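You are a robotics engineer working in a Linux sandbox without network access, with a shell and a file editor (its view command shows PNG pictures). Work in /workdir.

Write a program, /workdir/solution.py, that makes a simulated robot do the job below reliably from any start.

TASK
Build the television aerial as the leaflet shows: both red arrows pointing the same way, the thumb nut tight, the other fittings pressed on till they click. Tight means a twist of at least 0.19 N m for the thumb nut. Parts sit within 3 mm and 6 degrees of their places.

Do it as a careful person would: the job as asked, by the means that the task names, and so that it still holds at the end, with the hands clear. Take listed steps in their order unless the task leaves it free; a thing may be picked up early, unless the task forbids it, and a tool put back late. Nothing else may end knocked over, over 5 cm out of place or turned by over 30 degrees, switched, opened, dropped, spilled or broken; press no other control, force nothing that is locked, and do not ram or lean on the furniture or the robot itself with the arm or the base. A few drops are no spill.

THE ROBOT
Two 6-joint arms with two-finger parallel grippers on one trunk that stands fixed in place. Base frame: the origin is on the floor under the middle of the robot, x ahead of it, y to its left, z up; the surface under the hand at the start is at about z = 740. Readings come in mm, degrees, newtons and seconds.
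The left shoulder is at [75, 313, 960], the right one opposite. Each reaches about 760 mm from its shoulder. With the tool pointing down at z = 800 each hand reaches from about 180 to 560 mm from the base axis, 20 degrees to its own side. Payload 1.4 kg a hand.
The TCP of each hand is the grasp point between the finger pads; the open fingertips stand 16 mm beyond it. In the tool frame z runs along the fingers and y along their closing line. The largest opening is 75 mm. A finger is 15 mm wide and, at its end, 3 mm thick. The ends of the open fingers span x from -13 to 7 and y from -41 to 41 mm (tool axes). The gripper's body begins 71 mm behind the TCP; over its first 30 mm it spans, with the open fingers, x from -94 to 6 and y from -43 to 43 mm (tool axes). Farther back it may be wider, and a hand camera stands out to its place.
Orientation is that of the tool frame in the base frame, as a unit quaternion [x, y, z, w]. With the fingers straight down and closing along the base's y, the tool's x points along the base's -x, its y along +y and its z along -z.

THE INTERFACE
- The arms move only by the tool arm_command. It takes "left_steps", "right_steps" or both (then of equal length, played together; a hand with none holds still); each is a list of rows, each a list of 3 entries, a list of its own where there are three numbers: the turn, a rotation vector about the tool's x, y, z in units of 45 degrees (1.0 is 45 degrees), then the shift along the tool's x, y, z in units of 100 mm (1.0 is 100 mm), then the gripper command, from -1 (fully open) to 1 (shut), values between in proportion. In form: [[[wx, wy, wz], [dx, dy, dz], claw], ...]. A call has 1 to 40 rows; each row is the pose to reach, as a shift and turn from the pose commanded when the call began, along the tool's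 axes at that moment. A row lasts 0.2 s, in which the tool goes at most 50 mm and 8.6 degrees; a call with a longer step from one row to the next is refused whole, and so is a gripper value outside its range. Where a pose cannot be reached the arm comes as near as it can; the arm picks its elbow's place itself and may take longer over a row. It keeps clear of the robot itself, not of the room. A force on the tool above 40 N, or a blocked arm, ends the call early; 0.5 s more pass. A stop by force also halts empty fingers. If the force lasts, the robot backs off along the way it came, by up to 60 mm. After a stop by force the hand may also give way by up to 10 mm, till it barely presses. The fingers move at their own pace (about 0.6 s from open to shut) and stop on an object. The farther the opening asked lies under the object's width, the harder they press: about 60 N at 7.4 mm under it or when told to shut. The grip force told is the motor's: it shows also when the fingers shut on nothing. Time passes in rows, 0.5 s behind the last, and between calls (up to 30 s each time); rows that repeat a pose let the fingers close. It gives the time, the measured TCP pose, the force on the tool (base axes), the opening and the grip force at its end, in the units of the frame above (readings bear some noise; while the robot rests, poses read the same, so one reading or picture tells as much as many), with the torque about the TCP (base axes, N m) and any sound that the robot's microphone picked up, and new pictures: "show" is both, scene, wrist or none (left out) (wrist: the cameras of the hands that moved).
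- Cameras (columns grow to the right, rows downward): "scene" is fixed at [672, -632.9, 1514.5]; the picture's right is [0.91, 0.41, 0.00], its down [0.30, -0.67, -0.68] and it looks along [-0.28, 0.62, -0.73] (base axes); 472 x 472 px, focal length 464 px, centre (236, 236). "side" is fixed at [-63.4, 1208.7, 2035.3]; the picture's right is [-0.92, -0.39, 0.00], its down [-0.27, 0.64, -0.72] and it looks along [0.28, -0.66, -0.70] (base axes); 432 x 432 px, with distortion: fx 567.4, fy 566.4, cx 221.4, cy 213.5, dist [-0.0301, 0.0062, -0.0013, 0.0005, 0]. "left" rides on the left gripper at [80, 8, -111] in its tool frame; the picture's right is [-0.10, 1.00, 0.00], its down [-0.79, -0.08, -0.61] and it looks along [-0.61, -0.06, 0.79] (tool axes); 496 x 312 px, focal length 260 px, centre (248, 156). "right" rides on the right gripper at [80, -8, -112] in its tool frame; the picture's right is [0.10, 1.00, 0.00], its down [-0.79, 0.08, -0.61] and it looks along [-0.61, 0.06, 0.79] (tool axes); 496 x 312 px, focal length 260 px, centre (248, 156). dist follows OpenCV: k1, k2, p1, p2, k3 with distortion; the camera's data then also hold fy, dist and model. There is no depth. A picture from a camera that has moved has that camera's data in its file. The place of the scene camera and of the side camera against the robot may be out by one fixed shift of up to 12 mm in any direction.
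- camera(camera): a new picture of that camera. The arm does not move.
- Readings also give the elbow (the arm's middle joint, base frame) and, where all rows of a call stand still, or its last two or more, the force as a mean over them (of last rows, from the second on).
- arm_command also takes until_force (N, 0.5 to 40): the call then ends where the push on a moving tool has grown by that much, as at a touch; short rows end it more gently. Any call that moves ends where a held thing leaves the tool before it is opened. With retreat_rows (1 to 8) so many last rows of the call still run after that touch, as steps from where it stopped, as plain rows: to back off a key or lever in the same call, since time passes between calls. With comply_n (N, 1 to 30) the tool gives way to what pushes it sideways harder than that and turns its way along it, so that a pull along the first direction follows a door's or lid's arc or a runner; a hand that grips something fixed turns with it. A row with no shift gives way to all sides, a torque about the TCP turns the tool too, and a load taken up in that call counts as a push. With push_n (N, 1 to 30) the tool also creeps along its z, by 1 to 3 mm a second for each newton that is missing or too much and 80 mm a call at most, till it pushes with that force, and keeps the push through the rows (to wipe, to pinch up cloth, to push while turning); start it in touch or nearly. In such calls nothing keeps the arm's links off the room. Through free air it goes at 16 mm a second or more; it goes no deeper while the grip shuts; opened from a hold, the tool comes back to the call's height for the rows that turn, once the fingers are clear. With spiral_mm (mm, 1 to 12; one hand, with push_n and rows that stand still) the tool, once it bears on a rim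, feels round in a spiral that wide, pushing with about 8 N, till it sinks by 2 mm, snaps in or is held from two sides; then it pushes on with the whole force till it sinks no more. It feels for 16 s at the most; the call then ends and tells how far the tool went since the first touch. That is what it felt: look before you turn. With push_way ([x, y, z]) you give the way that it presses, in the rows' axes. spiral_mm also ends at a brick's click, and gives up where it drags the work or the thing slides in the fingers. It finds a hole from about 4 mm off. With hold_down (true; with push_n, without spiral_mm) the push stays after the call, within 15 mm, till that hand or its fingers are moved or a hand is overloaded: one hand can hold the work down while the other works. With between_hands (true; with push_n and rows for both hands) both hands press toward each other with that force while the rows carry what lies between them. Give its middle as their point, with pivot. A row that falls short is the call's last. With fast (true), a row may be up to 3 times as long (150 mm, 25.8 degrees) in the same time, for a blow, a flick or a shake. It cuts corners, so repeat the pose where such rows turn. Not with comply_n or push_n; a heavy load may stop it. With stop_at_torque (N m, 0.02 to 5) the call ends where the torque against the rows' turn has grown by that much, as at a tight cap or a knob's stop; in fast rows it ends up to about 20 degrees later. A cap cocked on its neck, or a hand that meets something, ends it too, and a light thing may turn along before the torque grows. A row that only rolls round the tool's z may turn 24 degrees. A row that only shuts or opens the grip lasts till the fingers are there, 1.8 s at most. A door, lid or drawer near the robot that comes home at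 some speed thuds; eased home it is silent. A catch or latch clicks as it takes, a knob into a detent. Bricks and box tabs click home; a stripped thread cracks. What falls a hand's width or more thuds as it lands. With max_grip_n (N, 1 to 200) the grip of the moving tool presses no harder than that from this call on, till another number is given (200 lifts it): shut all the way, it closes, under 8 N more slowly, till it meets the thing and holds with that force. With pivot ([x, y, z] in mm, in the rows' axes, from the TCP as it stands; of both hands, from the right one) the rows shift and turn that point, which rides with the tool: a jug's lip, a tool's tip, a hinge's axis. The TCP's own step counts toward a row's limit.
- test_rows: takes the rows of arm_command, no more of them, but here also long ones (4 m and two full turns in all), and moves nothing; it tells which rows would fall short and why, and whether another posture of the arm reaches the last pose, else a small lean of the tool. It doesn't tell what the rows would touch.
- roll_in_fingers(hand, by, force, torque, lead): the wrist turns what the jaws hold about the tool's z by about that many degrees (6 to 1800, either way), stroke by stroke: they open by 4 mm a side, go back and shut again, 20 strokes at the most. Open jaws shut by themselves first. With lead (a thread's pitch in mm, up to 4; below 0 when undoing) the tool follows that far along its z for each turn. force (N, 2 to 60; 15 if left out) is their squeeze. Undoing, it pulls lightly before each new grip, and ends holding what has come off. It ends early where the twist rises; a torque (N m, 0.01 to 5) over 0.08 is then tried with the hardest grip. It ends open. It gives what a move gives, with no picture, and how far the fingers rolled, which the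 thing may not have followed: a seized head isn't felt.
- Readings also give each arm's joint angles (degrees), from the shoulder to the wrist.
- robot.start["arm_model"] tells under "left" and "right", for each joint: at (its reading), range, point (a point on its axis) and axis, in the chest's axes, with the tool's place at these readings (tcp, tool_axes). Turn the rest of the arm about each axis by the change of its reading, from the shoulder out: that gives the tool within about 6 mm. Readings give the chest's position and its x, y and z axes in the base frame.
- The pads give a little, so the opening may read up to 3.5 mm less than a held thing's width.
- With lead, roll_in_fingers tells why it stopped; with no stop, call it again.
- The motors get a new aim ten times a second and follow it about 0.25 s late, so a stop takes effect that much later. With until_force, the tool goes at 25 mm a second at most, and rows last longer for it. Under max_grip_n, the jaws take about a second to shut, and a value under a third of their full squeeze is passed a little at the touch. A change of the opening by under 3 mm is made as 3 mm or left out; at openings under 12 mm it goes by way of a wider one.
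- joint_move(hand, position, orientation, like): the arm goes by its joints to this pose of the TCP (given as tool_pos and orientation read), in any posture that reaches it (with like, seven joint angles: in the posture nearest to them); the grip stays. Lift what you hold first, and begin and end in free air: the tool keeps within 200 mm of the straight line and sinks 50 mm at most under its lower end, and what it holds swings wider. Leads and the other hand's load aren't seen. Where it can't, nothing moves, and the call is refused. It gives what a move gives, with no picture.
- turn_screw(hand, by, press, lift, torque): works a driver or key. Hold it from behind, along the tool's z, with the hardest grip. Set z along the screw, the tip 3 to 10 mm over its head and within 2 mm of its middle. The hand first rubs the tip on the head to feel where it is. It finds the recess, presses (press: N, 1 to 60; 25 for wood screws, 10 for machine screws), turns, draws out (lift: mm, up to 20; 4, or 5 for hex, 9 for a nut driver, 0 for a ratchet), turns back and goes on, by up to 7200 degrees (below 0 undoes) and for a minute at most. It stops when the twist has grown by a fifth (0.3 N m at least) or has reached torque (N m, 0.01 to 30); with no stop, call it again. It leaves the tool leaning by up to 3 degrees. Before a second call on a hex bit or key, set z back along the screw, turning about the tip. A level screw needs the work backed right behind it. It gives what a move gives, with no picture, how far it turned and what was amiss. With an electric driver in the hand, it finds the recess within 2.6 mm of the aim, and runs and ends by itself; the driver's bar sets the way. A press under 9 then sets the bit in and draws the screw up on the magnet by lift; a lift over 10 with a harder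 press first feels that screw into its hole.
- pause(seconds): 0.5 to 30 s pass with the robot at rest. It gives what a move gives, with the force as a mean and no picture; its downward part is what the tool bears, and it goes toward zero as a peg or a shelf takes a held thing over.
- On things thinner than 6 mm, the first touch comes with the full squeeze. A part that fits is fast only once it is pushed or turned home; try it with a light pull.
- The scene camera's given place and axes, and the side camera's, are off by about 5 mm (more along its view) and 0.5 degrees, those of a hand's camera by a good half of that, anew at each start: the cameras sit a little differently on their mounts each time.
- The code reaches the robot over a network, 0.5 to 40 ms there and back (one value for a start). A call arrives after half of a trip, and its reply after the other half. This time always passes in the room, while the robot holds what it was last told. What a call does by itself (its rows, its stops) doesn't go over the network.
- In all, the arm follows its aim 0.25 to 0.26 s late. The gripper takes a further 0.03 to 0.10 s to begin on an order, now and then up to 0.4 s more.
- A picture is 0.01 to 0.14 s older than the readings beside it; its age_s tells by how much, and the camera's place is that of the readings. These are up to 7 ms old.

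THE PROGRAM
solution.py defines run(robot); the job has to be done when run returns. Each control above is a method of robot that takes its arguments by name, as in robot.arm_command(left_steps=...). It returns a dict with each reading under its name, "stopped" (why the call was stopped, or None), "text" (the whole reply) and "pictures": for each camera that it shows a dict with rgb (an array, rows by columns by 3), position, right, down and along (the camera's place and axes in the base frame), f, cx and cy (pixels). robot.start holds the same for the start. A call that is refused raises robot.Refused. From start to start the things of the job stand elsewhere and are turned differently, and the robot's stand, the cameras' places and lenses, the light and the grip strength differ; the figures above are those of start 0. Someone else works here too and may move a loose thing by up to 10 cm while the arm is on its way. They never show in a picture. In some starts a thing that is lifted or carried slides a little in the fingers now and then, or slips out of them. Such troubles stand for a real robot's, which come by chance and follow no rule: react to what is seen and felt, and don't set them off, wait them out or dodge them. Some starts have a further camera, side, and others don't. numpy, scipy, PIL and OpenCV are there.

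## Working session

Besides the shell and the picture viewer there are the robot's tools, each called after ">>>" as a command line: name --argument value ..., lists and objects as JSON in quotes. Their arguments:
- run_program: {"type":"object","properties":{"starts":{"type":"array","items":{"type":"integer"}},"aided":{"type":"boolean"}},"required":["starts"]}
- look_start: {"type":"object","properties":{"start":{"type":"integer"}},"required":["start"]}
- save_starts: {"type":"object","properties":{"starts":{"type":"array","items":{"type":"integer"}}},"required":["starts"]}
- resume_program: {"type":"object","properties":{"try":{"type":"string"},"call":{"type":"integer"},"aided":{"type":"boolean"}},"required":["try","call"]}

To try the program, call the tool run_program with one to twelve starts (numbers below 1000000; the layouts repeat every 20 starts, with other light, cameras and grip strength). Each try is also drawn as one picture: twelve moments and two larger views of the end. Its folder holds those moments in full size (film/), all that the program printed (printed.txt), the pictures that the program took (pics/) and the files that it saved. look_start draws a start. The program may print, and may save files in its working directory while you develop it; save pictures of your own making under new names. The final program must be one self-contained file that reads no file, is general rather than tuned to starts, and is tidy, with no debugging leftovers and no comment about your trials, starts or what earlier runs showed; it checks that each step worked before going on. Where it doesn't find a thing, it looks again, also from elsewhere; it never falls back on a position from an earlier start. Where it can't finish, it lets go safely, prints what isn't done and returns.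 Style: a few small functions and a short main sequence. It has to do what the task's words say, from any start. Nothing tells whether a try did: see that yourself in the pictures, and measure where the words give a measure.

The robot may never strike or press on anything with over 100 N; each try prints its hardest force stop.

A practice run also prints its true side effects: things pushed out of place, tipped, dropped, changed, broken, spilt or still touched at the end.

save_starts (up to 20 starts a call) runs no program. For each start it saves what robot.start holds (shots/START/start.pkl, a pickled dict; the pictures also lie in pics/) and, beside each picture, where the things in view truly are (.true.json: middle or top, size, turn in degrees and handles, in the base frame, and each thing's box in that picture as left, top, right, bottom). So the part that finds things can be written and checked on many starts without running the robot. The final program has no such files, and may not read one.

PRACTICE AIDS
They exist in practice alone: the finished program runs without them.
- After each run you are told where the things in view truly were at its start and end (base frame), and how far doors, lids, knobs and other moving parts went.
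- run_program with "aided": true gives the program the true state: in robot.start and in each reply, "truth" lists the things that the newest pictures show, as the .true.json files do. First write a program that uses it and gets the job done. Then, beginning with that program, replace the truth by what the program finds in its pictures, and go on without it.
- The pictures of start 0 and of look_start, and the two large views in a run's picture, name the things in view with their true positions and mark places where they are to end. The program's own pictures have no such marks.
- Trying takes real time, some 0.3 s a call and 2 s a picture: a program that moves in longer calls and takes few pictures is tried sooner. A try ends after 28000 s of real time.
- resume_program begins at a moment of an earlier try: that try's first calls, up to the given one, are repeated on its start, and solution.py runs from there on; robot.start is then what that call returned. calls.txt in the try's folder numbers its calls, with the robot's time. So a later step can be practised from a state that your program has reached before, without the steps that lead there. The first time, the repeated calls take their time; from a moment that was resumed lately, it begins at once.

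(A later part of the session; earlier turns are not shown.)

```bash
cd /workdir && cat src/10_geometry.py src/20_shapes.py src/30_parts.py
```

```text
"""Builds the set-top aerial with two arms, guided by the cameras on the hands.

Lengths are in mm, angles in degrees, poses are 4 x 4 matrices in the base frame.
"""
import itertools

import cv2
import numpy as np

TABLE = 740.0
BOARD = 748.0
X, Y, Z = np.eye(3)


class Trouble(Exception):
    """Something didn't go as it should."""


class Astray(Trouble):
    """A part is no longer where it was thought to be."""

    def __init__(self, part, how="isn't where it was"):
        super().__init__('the %s %s' % (part.name, how))
        self.part = part


# ---------------------------------------------------------------- poses

def frame(R=np.eye(3), p=(0, 0, 0)):
    M = np.eye(4)
    M[:3, :3], M[:3, 3] = R, p
    return M


def shift(*p):
    return frame(p=np.ravel(p))


def turn(axis, degrees=1.0):
    return frame(cv2.Rodrigues(np.radians(degrees) * np.asarray(axis, float))[0])


def inv(M):
    return frame(M[:3, :3].T, -M[:3, :3].T @ M[:3, 3])


def apply(M, points):
    return np.asarray(points, float) @ M[:3, :3].T + M[:3, 3]


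def norm(v):
    return np.sqrt((np.asarray(v) ** 2).sum(-1))


def unit(v):
    return v / (norm(v)[..., None] + 1e-12)


def step(v):
    """The pose made of a shift and a rotation vector in radians."""
    return frame(cv2.Rodrigues(v[3:])[0], v[:3])


def gap(A, B):
    """The step that leads from pose A to pose B, in the axes of A."""
    D = inv(A) @ B
    return np.concatenate([D[:3, 3], cv2.Rodrigues(D[:3, :3])[0][:, 0]])


def apart(A, B):
    """Distance and angle between two poses."""
    g = gap(A, B)
    return norm(g[:3]), np.degrees(norm(g[3:]))


def between(A, B, t):
    return A @ step(gap(A, B) * t)


def adjoint(M):
    """Carries a small step from the frame M into the frame that M is given in."""
    A = np.zeros((6, 6))
    A[:3, :3] = A[3:, 3:] = M[:3, :3]
    A[:3, 3:] = np.cross(M[:3, 3], M[:3, :3].T).T
    return A


def spread(*sigmas, about=np.eye(4)):
    """Covariance of a pose from six deviations, taken in the frame `about`."""
    A = adjoint(about) * np.concatenate([sigmas[:3], np.radians(sigmas[3:])])
    return A @ A.T


def yaw_of(M):
    return np.degrees(np.arctan2(M[1, 0], M[0, 0]))


def aligning(a, b):
    """The least turn that takes direction a to direction b."""
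    axis = np.cross(a, b)
    return turn(unit(axis), np.degrees(np.arctan2(norm(axis), np.dot(a, b))))


def pointing(p, yaw=0, pitch=0, lean=0):
    """A tool at p with its fingers down, then pitched forward and leant sideways."""
    return shift(p) @ turn(Z, yaw) @ turn(Y, 180 - pitch) @ turn(X, lean)


# ---------------------------------------------------------------- arm model

SIDE = {'left': 1, 'right': -1}
LOW = np.array([-148, -88, 33, -88, -88, -118.])
HIGH = np.array([148, 118, 175, 88, 88, 118.])
JOINT_AXES = (2, 1, 1, 1, 0, 2)
LINKS = ((20, 0, 0), (0, 0, 264), (-60, 0, 245), (0, 0, 74), (0, 0, 0))
TCP = shift(44, 0, 166.6)


def shoulder(hand):
    return np.array([60, 300 * SIDE[hand], 960.])


def chain(hand, q):
    """The frames of the six joints, and the tool's."""
    M, frames = np.eye(4), []
    for link, axis, angle in zip((shoulder(hand),) + LINKS, JOINT_AXES, np.radians(q)):
        A, i, j = shift(link), (axis + 1) % 3, (axis + 2) % 3
        A[i, i] = A[j, j] = np.cos(angle)
        A[j, i], A[i, j] = np.sin(angle), -np.sin(angle)
        M = M @ A
        frames.append(M)
    return frames + [M @ TCP]


def forward(hand, q):
    return chain(hand, q)[-1]


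def inverse(hand, G):
    """Joint angles for one tool pose or a stack of them; out of reach the elbow is straight."""
    R = G[..., :3, :3]
    W = G[..., :3, 3] - R @ TCP[:3, 3] - shoulder(hand)
    azimuth = np.arctan2(W[..., 1], W[..., 0])
    c, s = np.cos(azimuth)[..., None], np.sin(azimuth)[..., None]
    out, side = c * R[..., 0, :] + s * R[..., 1, :], c * R[..., 1, :] - s * R[..., 0, :]
    pitch = np.arctan2(out[..., 2], R[..., 2, 2]) % (2 * np.pi)
    a = norm(W[..., :2]) - 20 - 74 * np.sin(pitch)
    b = W[..., 2] - 74 * np.cos(pitch)
    fore = np.hypot(60, 245)
    bend = np.arccos(np.clip((a * a + b * b - 264 ** 2 - fore ** 2) / (2 * 264 * fore), -1, 1))
    upper = np.arctan2(a, b) - np.arctan2(fore * np.sin(bend), 264 + fore * np.cos(bend))
    elbow = bend + np.arctan2(60, 245)
    return np.degrees(np.stack([azimuth, upper, elbow, pitch - upper - elbow,
                                -np.arcsin(np.clip(side[..., 2], -1, 1)),
                                np.arctan2(side[..., 0], side[..., 1])], -1))


# ---------------------------------------------------------------- shapes

def rect(a, b, z, x=0, y=0, r=0):
    """The corners of a level rectangle, rounded by r."""
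    arc = np.linspace(0, 1, 9 if r > 8 else 4 if r else 1)
    return np.array([[x + i * (a / 2 - r) + r * np.cos(t), y + j * (b / 2 - r) + r * np.sin(t), z]
                     for k, (i, j) in enumerate(((1, 1), (-1, 1), (-1, -1), (1, -1)))
                     for t in (k + arc) * np.pi / 2])


def ring(d, z, x=0, y=0):
    t = np.linspace(0, 2 * np.pi, 32 if d > 12 else 16, endpoint=False)
    return np.c_[x + d / 2 * np.cos(t), y + d / 2 * np.sin(t), z + 0 * t]


def cuboid(low, high):
    (x, y, _), (a, b, _) = np.add(low, high) / 2, np.subtract(high, low)
    return np.r_[rect(a, b, low[2], x, y), rect(a, b, high[2], x, y)]


class Shape:
    """Convex solids, with the edges that a camera can see of them and a box round each."""

    def __init__(self):
        self.solids, self.boxes, self.edges = [], np.zeros((0, 8, 3)), np.zeros((0, 14))

    def loft(self, *rings, skip=(), see=1.0, solid=True):
        V = np.array(rings, float)
        W, middle = np.roll(V, -1, 1), V.mean((0, 1))
        N = unit(np.cross(W[1:] - V[:-1], V[1:] - W[:-1]))
        N *= np.sign(((V[1:] + W[:-1] - 2 * middle) * N).sum(-1))[..., None]
        caps = []
        for R in (V[0], V[-1]):
            n = unit(np.cross(R - R.mean(0), np.roll(R, -1, 0) - R.mean(0)).sum(0))
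            caps.append(n * np.sign(n @ (R[0] - middle)))
        faces = np.r_[N.reshape(-1, 3), caps]
        if solid:
            self.solids.append(np.c_[faces, -(V.reshape(-1, 3) @ faces.T).max(0)])
        self.boxes = np.r_[self.boxes, [cuboid(V.min((0, 1)), V.max((0, 1)))]]
        if see:
            bands = np.concatenate([[0 * N[0] + caps[0]], N, [0 * N[0] + caps[1]]])
            for k in sorted(set(range(len(V))) - set(skip)):
                self.add(V[k], W[k], bands[k], bands[k + 1], see)
            for k in range(len(N)):
                self.add(V[k], V[k + 1], N[k], np.roll(N[k], 1, 0), see)
        return self

    def add(self, a, b, n1, n2, weight, sharp=False):
        self.edges = np.r_[self.edges, np.c_[a, b, n1, n2, ((n1 * n2).sum(1) < .8) | sharp, np.full(len(a), weight)]]

    def mark(self, outline, normal=Z, see=1.0):
        """An outline that is printed on a face, or a hole in it."""
        R = np.array(outline, float)
        self.add(R, np.roll(R, -1, 0), 0 * R + normal, 0 * R + normal, see, True)
        return self

    def box(self, a, b, z0, z1, x=0, y=0, r=0, **options):
        return self.loft(rect(a, b, z0, x, y, r), rect(a, b, z1, x, y, r), **options)

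    def disc(self, d, z0, z1, x=0, y=0, **options):
        return self.loft(ring(d, z0, x, y), ring(d, z1, x, y), **options)

    def bar(self, d, a, b, **options):
        R = apply(aligning(Z, unit(np.subtract(b, a))), ring(d, 0))
        return self.loft(R + a, R + b, **options)


def finger_rings(width, stroke=0):
    for s in (1, -1):
        yield [np.array([[6.8, s * (width / 2 + inner), z], [6.8, s * ((width + stroke) / 2 + outer), z],
                         [far, s * ((width + stroke) / 2 + outer), z], [far, s * (width / 2 + inner), z]])
               for far, inner, outer, z in ((-4.7, -.2, 2.6, 15.8), (-28.4, .8, 7.2, -10.3),
                                            (-57.9, 2.9, 20.95, -43.25), (-94, 3, 26, -58))]


def hand_shape(width):
    """What a hand's camera sees of its own gripper."""
    S = Shape().box(110, max(2 * width + 52, 100) if width < 25 else width + 52, -110, -59, x=-46, see=0)
    for R in finger_rings(width):
        S.loft(*R[:2], skip=(1,)).loft(*R[1:3], skip=(0, 1)).loft(*R[2:], see=0)
    return S


def hand_bodies(width, stroke=0):
    """Fingers, palm, motor, camera stalk and camera, each by its eight corners in the tool frame.
    The fingers take up all the room that they need to open by `stroke`."""
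    half = max(46, (width + stroke) / 2 + 27)
    return np.array([np.r_[a, b] for R in finger_rings(width, stroke) for a, b in zip(R, R[1:])] + [
        cuboid((-95, -half, -92), (9, half, -57)), cuboid((-95, -30, -200), (-14, 30, -92)),
        cuboid((-14, -12, -134), (80, 12, -122)), cuboid((70, -22, -143), (108, 22, -101))])


WRIST = cuboid((-100, -32, -30), (32, 32, 104))
FOREARM = cuboid((-92, -35, 0), (-28, 35, 270))
UPPER_ARM = cuboid((-50, -55, 0), (50, 55, 264))
POST = cuboid((-60, -60, -110), (60, 60, 55))
FAR = 40.0


def as_boxes(bodies):
    """Middles, axes and half sizes of cuboids given by their corners."""
    spans = (bodies[:, [0, 0, 4]] - bodies[:, [1, 3, 0]]) / 2
    return bodies.mean(1), unit(spans).transpose(0, 2, 1), norm(spans)


def separation(bodies, boxes):
    """The least gap between eight-cornered bodies and boxes, up to FAR; negative if they overlap."""
    middle, axes, half = boxes
    V = (bodies[:, None] - middle[:, None]) @ axes
    rough = np.maximum(V.min(2) - half, -half - V.max(2)).max(-1)
    i, j = np.nonzero(rough < FAR)
    if not len(i):
        return FAR
    V = V[i, j]
    E = V[:, [1, 3, 4, 5, 6, 7]] - V[:, [0, 0, 0, 1, 2, 3]]
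    A = np.concatenate([np.cross(E[:, [0, 0, 1, 0, 1]], E[:, [1, 2, 3, 4, 5]]),
                        np.cross(E[:, :, None], np.eye(3)).reshape(-1, 18, 3)], 1)
    size = norm(A)
    D, extent = A @ V.transpose(0, 2, 1), (np.abs(A) * half[j, None]).sum(-1)
    fine = np.where(size > 1e-3, (np.maximum(D.min(2), -D.max(2)) - extent) / (size + 1e-9), -1e3)
    return min(FAR, np.maximum(rough[i, j], fine.max(1)).min())


# ---------------------------------------------------------------- the kit

STUDS = dict(reflector=-178, dipole=-128, red=-82, orange=-46, yellow=46, green=81, blue=116, purple=151, white=186)
ROD_LENGTHS = dict(red=171, orange=161, yellow=151, green=141, blue=131, purple=121, white=111)
ORDER = ('mast', 'knob', 'boom', 'washer', 'nut', 'dipole', 'reflector', 'lid', *ROD_LENGTHS)
SHINY = .2
PAD = np.array([1, 0, 10.])


def foot_shape():
    top = 28.3
    S = Shape().box(200, 120, 1.3, top, r=30).box(204, 123.8, 0, 1.3, r=32).mark(rect(25.2, 16, top))
    half = [[31.5, 9.4, top], [61.5, 9.4, top], [61.5, 23.7, top]]
    S.mark(half + [[86.5, 0, top]] + [[x, -y, z] for x, y, z in half[::-1]])
    return S.loft(ring(5.7, top, -62, -15), ring(5.7, 38.2, -62, -15), ring(4.1, 39.2, -62, -15))


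def boom_shape():
    S = Shape().box(390, 21.9, 1.2, 12, x=3, r=3.5).mark(rect(14.6, 10.7, 12))
    S.box(386, 20, 0, 1.2, x=3, see=0).mark([[18.7, 6.9, 12], [33.7, 0, 12], [18.7, -6.9, 12]])
    for x in STUDS.values():
        S.loft(rect(5.6, 9.5, 12, x), rect(5.6, 9.5, 17.4, x), rect(4, 7.9, 18.4, x))
    return S


def mast_shape():
    return Shape().box(24.4, 15.5, 0, 109.5).box(13.6, 9.7, 109.5, 120).disc(5.5, 120, 133.5, see=.4)


def rod_shape(length):
    S = Shape().box(14, 20, 0, 24).mark(rect(7, 11, 0), -Z, .7)
    seam = rect(14, 20, 7)
    for a, b in zip(seam, np.roll(seam, -1, 0)):
        side = unit((a + b) * [1, 1, 0])[None]
        S.add(a[None], b[None], side, side, .25, True)
    for s in (1, -1):
        S.bar(4.5, (0, 10 * s, 13), (0, length / 2 * s, 13), skip=(0,), see=SHINY)
    return S


def dipole_shape():
    S = Shape().box(35.6, 48, 0, 23.6, solid=False).box(35.6, 48, 0, 15, see=0)
    S.mark(rect(30.1, 42.4, 23.6)).mark(rect(22.2, 33, 16))
    for s in (1, -1):
        S.box(2.8, 48, 0, 23.6, x=16.4 * s, see=0).box(35.6, 2.8, 0, 23.6, y=22.6 * s, see=0)
        S.disc(5.8, 16, 17.9, y=10.1 * s, skip=(0,)).bar(4.5, (-8, 108 * s, 15), (8, 108 * s, 15), see=0)
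        for x in (-11.4, 11.4):
            S.bar(4.5, (x, 24 * s, 15), (x, 102 * s, 15), skip=(0, 1), see=SHINY)
    return S


def reflector_shape():
    S = Shape().box(13.8, 23, 0, 14.5).box(9.4, 14.8, 14.5, 98)
    for z in (12, 34, 56, 78):
        S.bar(3.8, (0, -105.4, z), (0, 105.4, z), skip=(0, 1), see=SHINY)
    for y in (-105.4, 105.4):
        S.bar(3.2, (0, y, 12), (0, y, 78), skip=(0, 1), see=SHINY)
    return S


def lid_shape():
    return Shape().box(35.7, 47.8, 6.2, 13, r=2).box(29, 41, 0, 6.2, see=.3)


def washer_shape():
    return Shape().disc(25, 0, 4.6).mark(ring(6, 4.6))


def nut_shape():
    return Shape().disc(26.1, 4, 14).disc(14, 0, 4, see=0).mark(ring(12, 14)).mark(ring(5.3, 14), see=.5)


def knob_shape():
    return Shape().loft(ring(23.5, 0), ring(23.5, 11.3), ring(21.1, 16), skip=(1,)).mark(ring(6.5, 0), -Z)


def fittings_board_shape():
    S = Shape().box(290, 220, 0, 8).box(39.8, 49.5, 8, 22, -55, 80.3)
    for y in (50, -10, -70):
        S.box(5, 5, 8, 12.5, -115, y, see=0)
    return S


def rod_board_shape():
    S = Shape().box(290.6, 180.5, 0, 8)
    for x in range(-126, 127, 42):
        S.box(5.6, 9.5, 8, 12.5, x, see=0)
    return S


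def grips(point, yaw, width, pitches, price=0, short=0):
    """Ways to hold a part by a point: the tool's pose in the part's frame, the width held and a price."""
    return [(pointing(point, yaw, pitch) @ shift(-PAD - short * Z), width, price) for pitch in pitches]


def shallow(z, yaw, width, pitches):
    """Ways to hold a flat part with the fingertips no lower than z."""
    return [way for pitch in pitches for way in grips(
        (0, 0, z + 5.75 * (np.cos(np.radians(pitch)) + abs(np.sin(np.radians(pitch))))), yaw, width, [pitch], (pitch / width * 5) ** 2)]


def by_the_ends(z, width, pitches):
    """Ways to hold a part that lies on its side by its top and its bottom."""
    return [(shift(0, 0, z) @ turn(X, side) @ grip, *rest)
            for side in (90, -90) for grip, *rest in grips((0, 0, 0), 0, width, pitches, 5, 3.3)]


def ways_to_hold(name):
    across, along, every, upright = 0, 90, range(-170, 181, 10), range(-30, 61, 10)
    if name in ROD_LENGTHS:
        corners = [a * s for a in (0, 15, 30, 39, 48, 57, 66, 114, 123, 132, 141, 150, 165) for s in (1, -1)][1:]
        return (grips((0, 0, 13), along, 14, upright) + grips((0, 0, 13), across, 20, corners, 25, 9.6)
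                + by_the_ends(12, 24, (50, 56, 65, 77, 90, 103, 115, 124, 130)))
    return dict(
        boom=shallow(2.7, across, 22, range(-20, 41, 10)) + shallow(2.7, 180, 22, range(-20, 41, 10))
        + [(pointing((0, 0, 10), yaw, 0, lean) @ shift(-PAD), 22, 40) for yaw in (0, 180) for lean in (-7, 7)],
        mast=grips((0, 0, 92), across, 15.6, every) + grips((0, 0, 92), along, 24.6, every)
        + grips((0, 0, 96), across, 15.6, every, 12, 3) + grips((0, 0, 60), across, 15.6, every, 8)
        + grips((0, 0, 60), along, 24.6, every, 8),
        dipole=grips((0, 0, 11), along, 35.6, upright),
        reflector=grips((0, 0, 82), along, 9.6, upright) + grips((0, 0, 90), across, 15, upright)
        + grips((0, 0, 90), across, 15, every, 20, 2),
        lid=shallow(7, along, 35.7, range(-20, 41, 10)) + shallow(7, across, 47.8, range(-20, 41, 10)),
        washer=shallow(.8, across, 25, (0, -8, 8, 16, 24, 32)),
        nut=grips((0, 0, 10), across, 26.3, range(-10, 31, 10)) + grips((0, 0, 9), across, 26.3, every, 20, 2)
        + by_the_ends(7, 14, [0]),
        knob=shallow(2.3, across, 23.2, range(-30, 41, 10)) + grips((0, 0, 8), across, 23.2, every, 10, 2)
        + by_the_ends(8, 16, [0])).get(name, [])


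# Colours as shares of the table's, each with the range of brightness that it is seen in.
GREY, BLACK, WOOD = ((.62, .65, .7), .25, .82), ((.15, .14, .13), 0, .3), ((.65, .48, .34), .2, .75)
PAINT = dict(red=((.81, .26, .23), .1, .8), orange=((.97, .51, .17), .15, .9), yellow=((1.05, .89, .27), .2, 1.2),
             green=((.3, .56, .29), .08, .7), blue=((.33, .45, .79), .12, .9), purple=((.45, .3, .62), .1, .8),
             white=((.94, .94, .93), .35, 1.6))


class Part:
    """A thing of the kit. Its pose is given in the frame of the arm or part that holds it, if there is one."""

    def __init__(self, name, shape, symmetry, colours, falls=(), body=0, arrow=None, tip=0, home=None):
        self.name, self.shape, self.colours, self.arrow = name, shape, colours, arrow
        self.ways, self.tip, self.home = ways_to_hold(name), tip, home
        self.turns = np.array([turn(Z, a) for a in np.arange(symmetry) * 360 / symmetry])
        self.body = shape.boxes[body]
        self.middle = self.body.mean(0)
        self.rests = [self.resting(M) for M in (np.eye(4), *falls)]
        self.pose = self.holder = self.state = self.last = self.shadow = self.leg = None
        self.fitted, self.sought, self.failures = False, False, []
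        self.base, self.seat, self.depth, self.force = None, None, 0, 0

    def resting(self, M):
        """The part turned by M, standing on z = 0 with its middle over the origin."""
        M = M @ shift(-self.middle)
        return shift(0, 0, -apply(M, self.shape.boxes)[..., 2].min()) @ M

    def place(self):
        """Where the part belongs, in the frame of the foot."""
        return self.base.place() @ self.seat if self.base else np.eye(4)

    def lineage(self):
        return [self] + (self.holder.lineage() if isinstance(self.holder, Part) else [self.holder] if self.holder else [])


def make_kit():
    SIDEWAYS, FORWARD, OVER = turn(X, 90), turn(Y, 90), turn(X, 180)
    parts = [
        Part('foot', foot_shape(), 1, [GREY, PAINT['red']], arrow=(58, 0, 28.4)),
        Part('fittings board', fittings_board_shape(), 1, [WOOD]),
        Part('rod board', rod_board_shape(), 2, [WOOD]),
        Part('boom', boom_shape(), 1, [GREY, PAINT['red']], (SIDEWAYS, inv(SIDEWAYS), OVER), arrow=(23.7, 0, 12.1)),
        Part('dipole', dipole_shape(), 2, [BLACK, PAINT['green']], (OVER, FORWARD), home=shift(40, 0, 8)),
        Part('mast', mast_shape(), 2, [BLACK], (SIDEWAYS, FORWARD), home=shift(-55, 80.3, 8) @ turn(Z, 90)),
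        Part('reflector', reflector_shape(), 2, [BLACK], (FORWARD,), body=1, home=shift(120, 0, 8)),
        Part('knob', knob_shape(), 24, [((.25, .56, .58), .1, .9)], (SIDEWAYS, OVER), tip=20),
        Part('lid', lid_shape(), 2, [((.43, .44, .48), .1, .62)], (OVER,)),
        Part('nut', nut_shape(), 24, [((.28, .28, .29), 0, .45), PAINT['yellow']], (OVER, SIDEWAYS), tip=20),
        Part('washer', washer_shape(), 24, [((.86, .88, .91), .4, 3)])]
    parts += [Part(name, rod_shape(length), 2, [PAINT[name]], (FORWARD, OVER), tip=15)
              for name, length in ROD_LENGTHS.items()]
    kit = {part.name: part for part in parts}
    places = [('mast', 'foot', (0, 0, 8.3), 20, 28), ('knob', 'foot', (-62, -15, 28.5), 10.5, 24),
              ('boom', 'mast', (0, 0, 109.5), 11, 0), ('washer', 'boom', (0, 0, 12), 12, 0), ('nut', 'boom', (0, 0, 16.6), 7.4, 0),
              ('lid', 'dipole', (0, 0, 17.4), 6.2, 24)] + [(name, 'boom', (x, 0, 12), 6.4, 24) for name, x in STUDS.items()]
    for name, base, seat, depth, force in places:
        kit[name].base, kit[name].seat, kit[name].depth, kit[name].force = kit[base], shift(seat), depth, force
    return kit
```

```bash
cd /workdir && cat src/40_view.py src/50_arm.py
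```

```text
# ---------------------------------------------------------------- pictures

def hidden(solids, eye, points, grow):
    """Which points lie behind one of the solids, each grown by a margin."""
    out = np.zeros(len(points), bool)
    for S in solids:
        a, b = S[:, :3] @ eye + S[:, 3] - grow, points @ S[:, :3].T + S[:, 3] - grow
        k = np.flatnonzero(~((a > 0) & (b > 0)).any(1))
        if len(k):
            t = a / (a - b[k] + 1e-12)
            out[k] |= np.where(a > 0, t, 0).max(1) < np.where(b[k] > 0, t, 1).min(1)
    return out


def contrast(change):
    """The strength of a change of colour; hue counts for more than brightness."""
    grey = change.mean(-1)
    return np.sqrt(grey ** 2 + 2 * ((change - grey[..., None]) ** 2).mean(-1))


def chroma(colours):
    light = colours.mean(-1, keepdims=True)
    return (colours - light) / (light + .04), light[..., 0]


def likeness(pixels, colours):
    """How near each pixel comes to one of some colours."""
    (hue, light), best = chroma(pixels), 0
    for colour, darkest, lightest in colours:
        own = chroma(np.array(colour, 'f4'))[0]
        share = np.clip(hue @ own / (own @ own + 1e-6), .7, 1.35)
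        off = norm(hue - share[..., None] * own) / (.025 + .09 * norm(own) + .02 / (light + .01))
        lit = np.clip((light - darkest) / .08 + .5 + (darkest == 0), 0, 1) * np.clip((lightest - light) / .1 + .5, 0, 1)
        best = np.maximum(best, np.exp(-.5 * off ** 2) * lit)
    return best.astype('f4')


class View:
    """One picture of a hand's camera. Poses named C are given in the camera's frame."""

    def __init__(self, picture):
        self.rgb = picture['rgb']
        self.image = cv2.GaussianBlur(self.rgb.astype('f4'), (0, 0), .6)
        self.f, self.centre = picture['f'], np.array([picture['cx'], picture['cy']]) - .5
        self.size = np.array(self.rgb.shape[1::-1])
        self.screens, self.slope_maps = [], None

    def pixels(self, Q):
        return self.centre + self.f * Q[..., :2] / np.maximum(Q[..., 2:], 1)

    def rays(self, uv):
        return np.concatenate([(uv - self.centre) / self.f, np.ones_like(uv[..., :1])], -1)

    def colours(self, uv):
        return cv2.remap(self.image, uv.astype('f4'), None, cv2.INTER_LINEAR, borderMode=cv2.BORDER_REPLICATE)

    def in_sight(self, shape, C, points, clear=None):
        Q = apply(C, points)
        uv = self.pixels(Q)
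        ok = (Q[:, 2] > 20) & (uv > 3).all(1) & (uv < self.size - 4).all(1)
        ok[ok] = ~hidden(shape.solids, inv(C)[:3, 3], points[ok], -.15)
        for other, back, grow, low, high in self.screens:
            k = ok & (uv > low).all(1) & (uv < high).all(1)
            if other is not shape and other is not clear and k.any():
                ok[k] = ~hidden(other.solids, back[:3, 3], apply(back, Q[k]), grow)
        return ok

    def screen(self, shape, C, grow):
        """Notes a shape as one that may hide others."""
        Q = apply(C, shape.boxes.reshape(-1, 3))
        low, high = self.pixels(Q).min(0) - 8, self.pixels(Q).max(0) + 8
        if (low < self.size).all() and (high > 0).all() and Q[:, 2].max() > 0:
            self.screens.append((shape, inv(C), grow, low, high))

    def outline(self, shape, C, pitch=3.0):
        """Points along the visible edges of a shape, the edges' normals in the picture, and their weights."""
        E = shape.edges
        sight = inv(C)[:3, 3] - (E[:, :3] + E[:, 3:6]) / 2
        f1, f2 = (unit(sight) * E[:, 6:9]).sum(1), (unit(sight) * E[:, 9:12]).sum(1)
        k = np.flatnonzero(np.where(E[:, 12] > 0, np.maximum(f1, f2) > .03, (f1 > 0) != (f2 > 0)))
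        length = norm(E[k, 3:6] - E[k, :3]) * self.f / np.maximum(norm(sight[k]), 100)
        ends = np.cumsum(length)
        at = np.arange(pitch / 2, ends[-1] if len(k) else 0, pitch)
        j = np.searchsorted(ends, at)
        rim = np.minimum(1.2 / length[j], .5)
        t, along = np.clip(1 - (ends[j] - at) / length[j], rim, 1 - rim), E[k[j], 3:6] - E[k[j], :3]
        points = E[k[j], :3] + t[:, None] * along
        Q = apply(C, points)
        tangent = self.pixels(Q + unit(along) @ C[:3, :3].T) - self.pixels(Q)
        ok = norm(tangent) * Q[:, 2] / self.f > .25
        ok[ok] = self.in_sight(shape, C, points[ok])
        return points[ok], unit(tangent[ok])[:, ::-1] * [1, -1], E[k[j][ok], 13]

    def edges(self, uv, normals, span):
        """Offsets and weights of the edges in the picture along each normal."""
        o, tangents = np.arange(-span - 1, span + 1.01, .5), normals[:, ::-1] * [1, -1]
        line = sum(self.colours(uv[:, None] + normals[:, None] * o[:, None] + k * tangents[:, None])
                   for k in (-1.2, 0, 1.2)) / 3
        G = contrast(line[:, 2:] - line[:, :-2]) / (1.2 + line[:, 1:-1].mean(-1) / 80)
        a, b, c = G[:, :-2], G[:, 1:-1], G[:, 2:]
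        offsets = o[2:-2] + .25 * np.clip((a - c) / np.minimum(a - 2 * b + c, -1e-6), -1, 1)
        weights = b ** 3 / (b ** 3 + 1.6 ** 3) * (.6 + .4 * b / (b.max(1, keepdims=True) + 1e-6))
        return offsets, weights * ((b > a) & (b >= c))

    def jacobian(self, C, points, normals):
        Q = apply(C, points)
        g = np.c_[normals, -(normals * Q[:, :2]).sum(1) / Q[:, 2]] * self.f / Q[:, 2:] @ C[:3, :3]
        return np.c_[g, np.cross(points, g)]

    def fit(self, shape, C0, prior, spans=(6, 3, 2), start=None):
        """Draws a shape onto the picture's edges. Gives its pose, the information gained,
        the share of its outline that lies on an edge, and the number of points used."""
        C = C0 if start is None else start
        for span in spans:
            points, normals, trust = self.outline(shape, C)
            if len(points) < 8:
                return C0, np.zeros((6, 6)), 0, len(points)
            uv = self.pixels(apply(C, points))
            offsets, weights = self.edges(uv, normals, span + 1)
            for sigma in span * np.array([.5, .35, .25, .25]):
                d = offsets - ((self.pixels(apply(C, points)) - uv) * normals).sum(1)[:, None]
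                w = weights * np.exp(-.5 * (d / sigma) ** 2)
                J = self.jacobian(C, points, normals)
                share = trust ** 2 / (w.sum(1) + .15) / (2 * sigma ** 2)
                H = J.T @ (J * (share * w.sum(1))[:, None])
                C = C @ step(np.linalg.solve(H + prior, J.T @ (share * (w * d).sum(1)) - prior @ gap(C0, C)))
        return C, H, np.average((weights * np.exp(-.5 * (d / .7) ** 2)).max(1), weights=trust ** .5), (trust ** .5).sum()

    def slopes(self):
        """For twelve directions, how clearly an edge runs across that direction at each pixel."""
        if self.slope_maps is None:
            gx, gy = (cv2.Sobel(self.image, cv2.CV_32F, *d) / 4 / (1.2 + self.image.mean(-1, keepdims=True) / 80)
                      for d in ((1, 0), (0, 1)))
            size = np.hypot(contrast(gx), contrast(gy)) + .1
            maps = (contrast(gx * np.float32(np.cos(a)) + gy * np.float32(np.sin(a))) for a in np.arange(12) * np.pi / 12)
            self.slope_maps = np.array([np.pad(cv2.GaussianBlur(G ** 2 / (G ** 2 + 9) * (G / size) ** 6, (0, 0), 1.2),
                                               60, constant_values=.1) for G in maps])
        return self.slope_maps

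    def slide(self, shape, C, radius):
        """Slides a shape's outline over the picture by up to `radius` pixels; gives the best score and pose."""
        points, normals, trust = self.outline(shape, C, 4.0)
        trust = trust ** .5
        if len(points) < 8:
            return 0, C
        uv, radius, maps = self.pixels(apply(C, points)), int(min(radius, 59)), self.slopes()
        ways = np.rint(np.arctan2(normals[:, 1], normals[:, 0]) / np.pi * 12).astype(int) % 12
        score = sum(t * maps[k, v - radius:v + radius + 1, u - radius:u + radius + 1]
                    for t, k, (u, v) in zip(trust, ways, np.rint(uv).astype(int) + 60)) / trust.sum()
        best = np.array(np.unravel_index(score.argmax(), score.shape))[::-1] - radius
        return score.max(), aligning(self.rays(uv.mean(0)), self.rays(uv.mean(0) + best)) @ C

    def white(self):
        """The colour of the table, as the brightest grey that fills much of the picture."""
        colours = self.image[:self.size[1] // 2].reshape(-1, 3)
        colours = colours[np.ptp(colours, axis=1) < .25 * colours.max(1)]
        order = np.argsort(colours.sum(1))
        return np.median(colours[order[int(.7 * len(order)):int(.95 * len(order))]], 0)

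    def corners(self):
        """How much each pixel has edges of two directions about it."""
        maps = np.array([cv2.GaussianBlur(M, (0, 0), 4) for M in self.slopes()[:, 60:-60, 60:-60]])
        return np.sqrt((maps[:6] * maps[6:]).max(0))

    def uncovered(self):
        """The pixels in which nothing known stands before the table."""
        rays = self.rays(np.stack(np.meshgrid(*(np.arange(1.5, n, 4) for n in self.size)), -1))
        drop = np.minimum(rays @ self.camera[2, :3], -.05)
        Q = rays * ((BOARD + 1 - self.camera[2, 3]) / drop)[..., None]
        mask = self.in_sight(Shape(), np.eye(4), Q.reshape(-1, 3)).reshape(drop.shape).astype('f4')
        return cv2.erode(cv2.resize(mask, tuple(self.size), interpolation=cv2.INTER_NEAREST), np.ones((3, 3)))


# ---------------------------------------------------------------- arms

FRICTION = np.array([.1, .15, .15, .12, .12, .15])
STIFFNESS = np.radians([80, 80, 80, 10, 10, 10])
SAG = np.array([0, .23, .1, .75, 1., 0])


def nominal_mount(hand):
    s = SIDE[hand]
    along = unit(np.array([-.6084, -.0599 * s, .7914]))
    right = unit(np.cross([-.7875, -.0775 * s, -.6113], along))
    return frame(np.c_[right, np.cross(along, right), along], (80.2, 7.9 * s, -111.5))


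class Arm:
    """One arm. Each true joint angle is the read one plus four errors: play, a fixed offset, a sag
    under the hand's weight and a drift over its range. The arm's base may be shifted too."""

    def __init__(self, robot, hand, state):
        self.robot, self.hand, self.state = robot, hand, state
        self.errors = np.array([0 * SAG, 0 * SAG, SAG, 0 * SAG])
        self.origin, self.mount = np.zeros(3), nominal_mount(hand)
        self.lag, self.way, self.travel = np.zeros(6), np.zeros(6), 0.0
        self.read, self.load, self.claw, self.clicked = None, None, -1.0, False
        self.view = self.white = self.held = None
        self.take(robot.start)
        self.command, self.target = forward(hand, self.read), self.q

    def take(self, reply):
        x = np.array(reply[self.hand + '_orientation'], float)
        pose = shift(reply[self.hand + '_tool_pos']) @ turn(unit(x[:3]), 2 * np.degrees(np.arctan2(norm(x[:3]), x[3])))
        q = inverse(self.hand, pose)
        if self.read is not None:
            self.travel += np.abs(q - self.read).max()
        self.read, self.reply, self.width = q, reply, reply[self.hand + '_width']
        self.force, self.torque = np.array(reply[self.hand + '_ft_force']), np.array(reply[self.hand + '_torque'])
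        self.clicked |= any(line.startswith('heard') and ('snap' in line or 'click' in line) for line in reply['text'].splitlines())
        return reply

    def give(self, q, force, point=(0, 0, 0), torque=(0, 0, 0)):
        """How far the joints' aims must lead for the tool to press with a force at a point of its frame."""
        F = self.frames(q)
        moments = np.cross(apply(F[6], point) - F[:6, :3, 3], force) / 1000 + torque
        return (F[range(6), :3, JOINT_AXES] * moments).sum(1) / STIFFNESS

    def rebase(self):
        """Works out the commanded pose from the motors' load, after a call that chose its own end."""
        self.stay(4)
        lead = self.give(self.q, -self.force, torque=-self.torque)
        self.command, self.target, self.lag = forward(self.hand, self.read + lead), self.q, np.zeros(6)

    def causes(self, q):
        """What each of the four errors is multiplied by in a posture."""
        F = np.array(chain(self.hand, q))
        arms, axes = apply(F[5], 90 * Z) - F[:6, :3, 3], F[range(6), :3, JOINT_AXES]
        levers = (axes[:, 1] * arms[:, 0] - axes[:, 0] * arms[:, 1] - [0, 350, 300, 0, 0, 0]) / 100
        return np.array([np.ones(6), np.ones(6), levers, (q - [0, 15, 100, 50, 0, 0]) / 60])

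    def error(self, q):
        return (self.errors * self.causes(q)).sum(0)

    def frames(self, q):
        return shift(self.origin) @ np.array(chain(self.hand, q))

    def solve(self, G):
        return inverse(self.hand, shift(-self.origin) @ G)

    def leeway(self, q):
        """Degrees left before a joint's limit."""
        read = q - self.errors[1]
        return np.minimum(read - LOW, HIGH - read).min(-1)

    def tool_at(self, read):
        return self.frames(read + self.error(read))[6]

    @property
    def q(self):
        return self.read + self.error(self.read)

    @property
    def tool(self):
        return self.tool_at(self.read)

    def call(self, rows, show=None, **options):
        if show:
            options['show'] = 'wrist'
        reply = self.take(self.robot.arm_command(**{self.hand + '_steps': rows}, **options))
        if self.load and self.width < self.held - 4:
            part, self.load = self.load, None
            self.rebase()
            raise Astray(part, 'has slipped out of the fingers')
        return reply

    def stay(self, rows=1, **options):
        return self.call([[[0, 0, 0], [0, 0, 0], self.claw]] * rows, **options)

    def send(self, aims, **options):
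        """Commands tool poses, one a row, or more where a step is too long. False if the arm fell short."""
        poses = [self.command]
        for aim in aims:
            last = poses[-1]
            n = int(max(np.divide(apart(last, aim), (48, 8.3)))) + 1
            poses += [between(last, aim, (k + 1) / n) for k in range(n)]
        for k in range(1, len(poses), 40):
            steps = [gap(self.command, pose) for pose in poses[k:k + 40]]
            self.command = poses[k:k + 40][-1]
            reply = self.call([[(np.degrees(g[3:]) / 45).tolist(), (g[:3] / 100).tolist(), self.claw] for g in steps],
                              **(options if k + 40 >= len(poses) else {}))
            if reply['stopped'] or 'out of reach' in reply['text']:
                self.rebase()
                return False
        return True

    def follow(self, targets, free=True, push=(0, 0, 0), point=(0, 0, 0), **options):
        """Runs through true joint angles, allowing for friction. In free air the arm's lag is measured anew."""
        aims, last, error = [], self.target, self.error(self.read)
        for q in targets:
            self.way, last = np.where(np.abs(q - last) > .04, np.sign(q - last), self.way), q
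            error = self.error(q - error)
            aims.append(forward(self.hand, q - error + self.lag + FRICTION * self.way + self.give(q, push, point)))
        self.target = last
        if not self.send(aims, **options):
            return False
        if free:
            miss = last - self.q
            self.lag = self.lag + np.clip(.6 * miss, -.6, .6)
            return np.abs(miss).max() < 2.5
        return True

    def glide(self, *legs, **options):
        """Moves the tool through straight legs, each a number of rows and the pose that it ends in."""
        poses = [self.frames(self.target)[6]]
        for rows, goal in legs:
            poses += [between(poses[-1], goal, (k + 1) / rows) for k in range(rows)]
        return self.follow(self.solve(np.array(poses[1:])), **options)

    def line(self, goal, pace=12.0, **options):
        """Moves the tool straight to a pose, by at most `pace` mm a row."""
        distance, angle = apart(self.frames(self.target)[6], goal)
        return self.glide((int(max(distance / pace, angle / min(6, pace / 2))) + 1, goal), (1, goal), **options)

    def bear(self, force, point=(0, 0, 0), torque=(0, 0, 0), rows=3, **options):
        """Stays where it is and presses with a force at a point; with no force it comes to rest."""
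        self.target = self.q
        aim = forward(self.hand, self.read + self.lag + self.give(self.q, force, point, torque))
        return self.send([between(self.command, aim, min(1, (k + 1) / rows)) for k in range(rows + 1)], **options)

    def relax(self, **options):
        return self.bear((0, 0, 0), **options)

    def sweep(self, path, **options):
        """Moves through postures by the joints, easing into each."""
        targets = []
        for a, b in zip(path, path[1:]):
            stations = [forward(self.hand, q) for q in np.linspace(a, b, 7)]
            distance, angle = np.max([apart(A, B) for A, B in zip(stations, stations[1:])], 0) * 6
            n = int(max(distance / 36, angle / 7)) + 1
            targets += [a + (b - a) * t for t in np.r_[np.arange(1, n) / n, 1 - .35 / n, 1]]
        return self.follow(targets + targets[-1:], **options)

    def set_opening(self, width):
        self.claw = float(np.clip(1 - width / 37.5, -1, 1))

    def open(self, width, **options):
        self.set_opening(width)
        return self.stay(**options)
```

```bash
cd /workdir && cat src/60_world.py src/70_moves.py
```

```text
# ---------------------------------------------------------------- where things are

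PLAY = .13
BEAM = Shape().box(400, 880, 780, 852, x=-47, see=0)
TRUNK = as_boxes(np.array([cuboid((-100, -448, 775), (162, 448, 859)), cuboid((-100, -85, 850), (110, 85, 1500))]))
BENCH = Shape().box(1000, 2400, TABLE - 50, TABLE, x=600, see=0)


class World:
    """A Kalman filter over the arms' joint errors, the cameras' mounts and the poses of the parts."""

    def __init__(self, robot):
        self.robot, self.parts, self.area, self.fence = robot, make_kit(), None, np.zeros((0, 8, 3))
        self.arms = [Arm(robot, hand, 33 * k) for k, hand in enumerate(SIDE)]
        for k, part in enumerate(self.parts.values()):
            part.state = 66 + 6 * k
        self.P = np.zeros((66 + 6 * len(self.parts),) * 2)
        for arm in self.arms:
            k = slice(arm.state, arm.state + 33)
            self.P[k, k] = np.diag(np.r_[[PLAY] * 6, 1, 1, 1, 3, 3, 3.5, .4 * SAG + .02, [.25] * 6, [15] * 3,
                                         3, 3, 4, np.radians([.3] * 3)] ** 2)
            usual = inverse(arm.hand, pointing((350, 250 * SIDE[arm.hand], 820)))
            self.correct(self.swing(arm, usual, arm.frames(usual)[6])[:3], np.eye(3) / 5 ** 2, np.zeros(3))

    def reset(self, k, covariance):
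        self.P[k:k + 6] = self.P[:, k:k + 6] = 0
        self.P[k:k + 6, k:k + 6] = covariance

    def loosen(self, part, covariance):
        self.P[part.state:part.state + 6, part.state:part.state + 6] += covariance

    def put(self, part, pose, covariance, holder=None):
        part.pose, part.holder = pose, holder
        self.reset(part.state, covariance)

    def known(self):
        return [part for part in self.parts.values()
                if all(link.pose is not None for link in part.lineage() if isinstance(link, Part))]

    def where(self, thing):
        if isinstance(thing, Arm):
            return thing.tool
        return self.where(thing.holder) @ thing.pose if thing.holder else thing.pose

    def middle(self, part):
        return apply(self.where(part), part.middle)

    def forget(self, part):
        """Strikes a part off the map. The hands still keep out of the room that it may have been moved to."""
        if part.pose is not None:
            corners = self.boxes(self.group(part)).reshape(-1, 3)
            part.last = self.middle(part)
            part.shadow = None if part.holder else cuboid(corners.min(0) - (90, 90, 0), corners.max(0) + (90, 90, 0))
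        part.pose = part.holder = None

    def group(self, root):
        """The parts that move with a part or an arm."""
        return [part for part in self.known() if root in part.lineage()]

    def ground(self, points):
        """The height of what a thing would lie on: the table, a board or the foot."""
        z = np.full(np.shape(points)[:-1], TABLE)
        for part in self.known():
            if part.seat is None and not part.holder:
                inside = (np.abs(apply(inv(part.pose), points))[..., :2] < part.body.max(0)[:2]).all(-1)
                z = np.where(inside, TABLE + part.body[:, 2].max(), z)
        return z

    def boxes(self, parts, back=np.eye(4)):
        return np.concatenate([np.zeros((0, 8, 3))] + [apply(back @ self.where(part), part.shape.boxes) for part in parts])

    def swing(self, arm, read, pose):
        """How a pose that rides on a hand changes with the state."""
        J, back = np.zeros((6, len(self.P))), inv(pose)
        joints = np.transpose([adjoint(back @ F)[:, 3 + a] for F, a in zip(arm.frames(read + arm.error(read)), JOINT_AXES)])
        J[:, arm.state:arm.state + 24] = np.radians(np.tile(joints, 4)) * arm.causes(read).ravel()
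        J[:3, arm.state + 24:arm.state + 27] = back[:3, :3]
        return J

    def sensitivity(self, view, part):
        """How a part's pose, as a camera saw it, changes with the state."""
        pose, k = self.where(part), view.arm.state
        J = -self.swing(view.arm, view.read, pose)
        J[:, k + 27:k + 33] = -adjoint(inv(pose) @ view.camera)
        for link in part.lineage():
            if isinstance(link, Arm):
                J += self.swing(link, link.read, pose)
            else:
                J[:, link.state:link.state + 6] = adjoint(inv(pose) @ self.where(link))
        return J

    def correct(self, J, H, g):
        """Takes in a measurement given by its information H and its pull g."""
        K = self.P @ J.T @ np.linalg.inv(np.eye(len(H)) + H @ J @ self.P @ J.T)
        self.P -= K @ H @ J @ self.P
        self.P = (self.P + self.P.T) / 2
        d = K @ g
        for arm in self.arms:
            errors, origin, mount = np.split(d[arm.state:arm.state + 33], [24, 27])
            arm.errors, arm.origin = arm.errors + errors.reshape(4, 6), arm.origin + origin
            arm.mount = arm.mount @ step(mount)
        for part in self.known():
            part.pose = part.pose @ step(d[part.state:part.state + 6])

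    def touch(self, part, excess):
        """Takes in that a held part stands lower over its base than thought, by `excess`."""
        pose, J = self.where(part), np.zeros((6, len(self.P)))
        for sign, start in ((1, part), (-1, part.base)):
            for link in start.lineage():
                if isinstance(link, Arm):
                    J += self.swing(link, link.read, pose)
                else:
                    J[:, link.state:link.state + 6] = sign * adjoint(inv(pose) @ self.where(link))
        self.correct(J[2:3], np.eye(1) / .5 ** 2, np.array([-excess / .5 ** 2]))

    def age(self, arm):
        """An arm's play changes as it travels."""
        keep, k = np.exp(-arm.travel / 40), slice(arm.state, arm.state + 6)
        arm.errors[0], arm.travel = arm.errors[0] * keep, 0.0
        self.P[k] *= keep
        self.P[:, k] *= keep
        self.P[k, k] += np.eye(6) * PLAY ** 2 * (1 - keep ** 2)

    def obstacles(self, arm, without=()):
        bodies = [BENCH.boxes, BEAM.boxes, self.fence]
        bodies += [[part.shadow] for part in self.parts.values() if part.sought and part.pose is None and part.shadow is not None]
        for other in self.arms:
            if other is not arm:
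                hand = np.array([cuboid(B.min(0), B.max(0)) for B in self.hand(other)])
                bodies.append(self.bodies(other, other.q, hand))
        loose = [part for part in self.known() if part not in without and part.holder not in self.arms]
        return as_boxes(np.concatenate(bodies + [self.boxes(loose)]))

    def bodies(self, arm, q, hand=None):
        frames = arm.frames(q)
        hand = self.hand(arm) if hand is None else hand
        return np.r_[apply(frames[6], hand), [apply(frames[3], WRIST), apply(frames[2], FOREARM)]]

    def room(self, arm, q, hand, boxes):
        """The least gap between an arm in a posture and the things round it, the robot itself included."""
        F = chain(arm.hand, q - arm.error(q))
        own = as_boxes(np.array([apply(F[0], POST), apply(F[1], UPPER_ARM)]))
        own = [np.concatenate(pair) for pair in zip(own, TRUNK)]
        return min(separation(self.bodies(arm, q, hand), boxes), 3 * separation(apply(F[6], hand[:10]), own) + 6)

    def hand(self, arm):
        return np.r_[hand_bodies(arm.width), self.boxes(self.group(arm), inv(arm.tool))]

    # ------------------------------------------------------------ seeing

    def picture(self, arm):
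        pictures = arm.reply.pop('pictures', None) or {}
        if arm.hand not in pictures:
            pictures = self.robot.camera(camera=arm.hand)['pictures']
        view = View(pictures[arm.hand])
        view.arm, view.read, view.hand = arm, arm.read, hand_shape(arm.width)
        for each in self.arms:
            self.age(each)
        arm.view = view
        return self.refresh(view)

    def recall(self, view):
        """Goes back to an earlier picture, when the arm's play was another."""
        if view is not view.arm.view:
            view.arm.view, view.arm.travel = view, np.inf
            self.age(view.arm)
        return self.refresh(view)

    def snapshot(self):
        return (self.P.copy(), [(arm.errors.copy(), arm.origin, arm.mount, arm.view) for arm in self.arms],
                [(part.pose, part.holder) for part in self.parts.values()])

    def go_back(self, snapshot):
        self.P = snapshot[0].copy()
        for arm, (errors, *others) in zip(self.arms, snapshot[1]):
            arm.errors, arm.origin, arm.mount, arm.view = errors.copy(), *others
        for part, (pose, holder) in zip(self.parts.values(), snapshot[2]):
            part.pose, part.holder = pose, holder

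    def refresh(self, view):
        """Works out anew where the camera is and what stands in its way."""
        arm = view.arm
        view.camera = arm.tool_at(view.read) @ arm.mount
        view.screens, back = [], inv(view.camera)
        view.screen(view.hand, inv(arm.mount), 1.2)
        view.screen(BEAM, back, 4)
        for part in self.known():
            view.screen(part.shape, back @ self.where(part), .5 if part.seat is not None else -1.5)
        return view

    def measure(self, view, shape, C0, J, slack=1.0):
        """Fits a shape that is expected at C0. Gives the fit's quality, its size and its correction."""
        S = J @ self.P @ J.T * slack ** 2 + spread(.15, .15, .15, .1, .1, .1)
        points, normals, _ = view.outline(shape, C0)
        if len(points) < 12:
            return 0, 0, None
        G = view.jacobian(C0, points, normals)
        doubt, start = np.sqrt(((G @ S) * G).sum(1).mean()), C0
        if doubt > 2:
            axis, rolls = unit(apply(C0, points).mean(0)), np.arange(-8, 9, 2) if doubt > 6 else [0]
            start = max((view.slide(shape, turn(axis, roll) @ C0, 3 * doubt) for roll in rolls), key=lambda s: s[0])[1]
        prior = np.linalg.inv(S * 2)
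        C, H, quality, n = view.fit(shape, C0, prior, (7, 4, 3, 2) if doubt > 2 else (4, 2.5, 2), start)
        sight = points.mean(0) - inv(C)[:3, 3]
        width = view.pixels(apply(C, points)).std(0).mean()
        blur = spread(.15, .15, .2 + .3 * norm(sight) / width, .15, .15, .15, about=shift(points.mean(0)) @ aligning(Z, unit(sight)))
        floor = np.linalg.inv(np.eye(6) + H @ blur)
        return quality, n, (J, floor @ H, floor @ (H + prior) @ gap(C0, C))

    def track(self, view, part, least=.5, slack=1.0):
        """Corrects the state by what a picture shows of a part. Gives the share of its outline
        that was found, and the number of points looked for."""
        self.recall(view)
        quality, n, correction = self.measure(view, part.shape, inv(view.camera) @ self.where(part),
                                              self.sensitivity(view, part), slack)
        if n < 12:
            return 0, 0
        if quality > least:
            self.correct(*correction)
            self.refresh(view)
        return quality, n

    def find_mount(self, view):
        """The fingers in the picture tell how the camera sits on the hand."""
        arm, J = view.arm, np.zeros((6, len(self.P)))
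        J[:, arm.state + 27:arm.state + 33] = -adjoint(arm.mount)
        prior = np.linalg.inv(J @ self.P @ J.T * 2 + spread(.2, .2, .2, .1, .1, .1))
        screens, view.screens = view.screens, []
        C, H, quality, n = view.fit(view.hand, inv(arm.mount), prior, (12, 8, 5, 3, 2))
        if quality > .4:
            floor = np.linalg.inv(np.eye(6) + H @ spread(.3, .3, .3, .15, .15, .15))
            self.correct(J, floor @ H, floor @ (H + prior) @ gap(inv(arm.mount), C))
        self.refresh(view)
        return quality


# ---------------------------------------------------------------- getting about

def lifted(arm, q, z):
    """A posture with the tool raised to a height, and drawn in as far as that needs."""
    G = arm.frames(q)[6]
    G[2, 3] = max(G[2, 3], z)
    inward = unit((shoulder(arm.hand) - G[:3, 3]) * [1, 1, 0])
    Q = arm.solve(np.array([shift(inward * d) @ G for d in range(0, 200, 10)]))
    return np.clip(Q[np.argmax((Q[:, 2] > 35) & (Q[:, 3] < 95))], LOW + 3 + arm.errors[1], HIGH - 3 + arm.errors[1])


def rest(hand):
    return inverse(hand, pointing((270, 420 * SIDE[hand], 1000), 25 * SIDE[hand], 10))


def route(world, arm, goal):
    """Postures that lead to the goal posture with room to spare."""
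    boxes, hand, start = world.obstacles(arm), world.hand(arm), arm.q
    ends = [world.room(arm, q, hand, boxes) for q in (start, goal)]

    def margin(path, enough):
        steps = [np.linspace(a, b, int(norm((b - a) * [8, 8, 6, 4, 3, 3]) / 14) + 2)[1:] for a, b in zip(path, path[1:])]
        postures, worst = np.concatenate(steps), FAR
        for k in np.random.default_rng(0).permutation(len(postures)):
            need = min(24, ends[0] - 1 + 1.5 * k, ends[1] - 1 + 1.5 * (len(postures) - 1 - k))
            room = world.room(arm, postures[k], hand, boxes)
            worst = min(worst, room - need, 100 * (room - min(*ends, 6) + 1.5))
            if worst < enough:
                break
        return worst

    heights = [forward(arm.hand, q)[2, 3] for q in (start, goal)]
    paths = [[start, goal]]
    for z in sorted([min(heights) + 30, *(max(heights) + np.array([0, 35, 70, 110, 160, 220]))]):
        up, down = lifted(arm, start, z), lifted(arm, goal, z)
        paths += [[start, up, goal], [start, down, goal], [start, up, down, goal]]
    paths += [[start, path[1], rest(arm.hand), path[2], goal] for path in paths[3::3]]
    best, chosen = -25, None
    for path in paths:
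        value = margin(path, best)
        if value > best:
            best, chosen = value, path
        if best >= 0:
            break
    if chosen is None:
        raise Trouble('no free way for the %s arm' % arm.hand)
    return [q for k, q in enumerate(chosen) if k == 0 or np.abs(q - chosen[k - 1]).max() > .3 or k == len(chosen) - 1]


def travel(world, arm, goal, **options):
    """Takes an arm through free air to a posture or a tool pose, with the other arm out of the way."""
    for other in world.arms:
        if other is not arm and np.abs(other.q - rest(other.hand)).max() > 12:
            other.sweep(route(world, other, rest(other.hand)))
    q = arm.solve(goal) if goal.ndim == 2 else goal
    if not arm.sweep(route(world, arm, q), **options):
        raise Trouble('the %s arm was stopped on its way' % arm.hand)


def effort(arm, Q):
    return norm((Q - arm.q) * [1, 1, .7, .5, .5, .4])


def viewpoint(world, arm, point, distance, unlike, facing, room):
    """A posture whose camera has a clear view of a point: from another direction than those
    in `unlike`, and as much along the line `facing` as may be. Gives its price too."""
    sight = unit(np.array([-.33, 0, .94]))
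    poses = np.array([pointing((0, 0, 0), yaw, pitch) for yaw in range(-180, 180, 15) for pitch in (-20, -5, 10, 25, 40)])
    spans = np.repeat([1, 1.2, 1.5, 2], len(poses))
    poses = np.tile(poses, (4, 1, 1))
    ways = poses[:, :3, :3] @ sight
    poses[:, :3, 3] = point - ways * distance * spans[:, None] - poses[:, :3, :3] @ arm.mount[:3, 3]
    Q = arm.solve(poses)
    cost = effort(arm, Q) + 200 * spans + 40 * np.abs(ways[:, 2] + .88) - 300 * np.minimum(np.abs(ways @ facing), .6)
    for other in unlike:
        cost += 200 * np.exp(-(norm(ways - other) / .45) ** 2)
    boxes, hand = world.obstacles(arm), world.hand(arm)
    tall = [(BEAM, np.eye(4))] + [(p.shape, inv(world.where(p))) for p in world.known()
                                  if arm not in p.lineage() and norm(world.where(p)[:2, 3] - point[:2]) > 20]
    for k in np.argsort(cost):
        eye = apply(poses[k], arm.mount[:3, 3])
        if arm.leeway(Q[k]) > 7 and world.room(arm, Q[k], hand, boxes) > room and not any(
                hidden(S.solids, apply(M, eye), apply(M, [point - 30 * ways[k]]), 10)[0] for S, M in tall):
            return cost[k] + norm(point - shoulder(arm.hand)) / 2, arm, Q[k], ways[k]
    return np.inf, arm, None, None


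def look_at(world, point, distance, unlike, arms=None, facing=0 * Z, room=20):
    """Takes a picture of a point, if it can be seen; its direction is added to the list `unlike`."""
    _, arm, q, way = min((viewpoint(world, arm, point, distance, unlike, facing, room) for arm in arms or world.arms),
                         key=lambda option: option[0])
    if q is None:
        return None
    travel(world, arm, q, show=True)
    unlike.append(way)
    return picture(world, arm)


def picture(world, arm):
    """The newest picture of a hand's camera, tied to the big things in it."""
    view = world.picture(arm)
    for part in world.known():
        if part.seat is None:
            world.track(view, part, .58)
    return view
```

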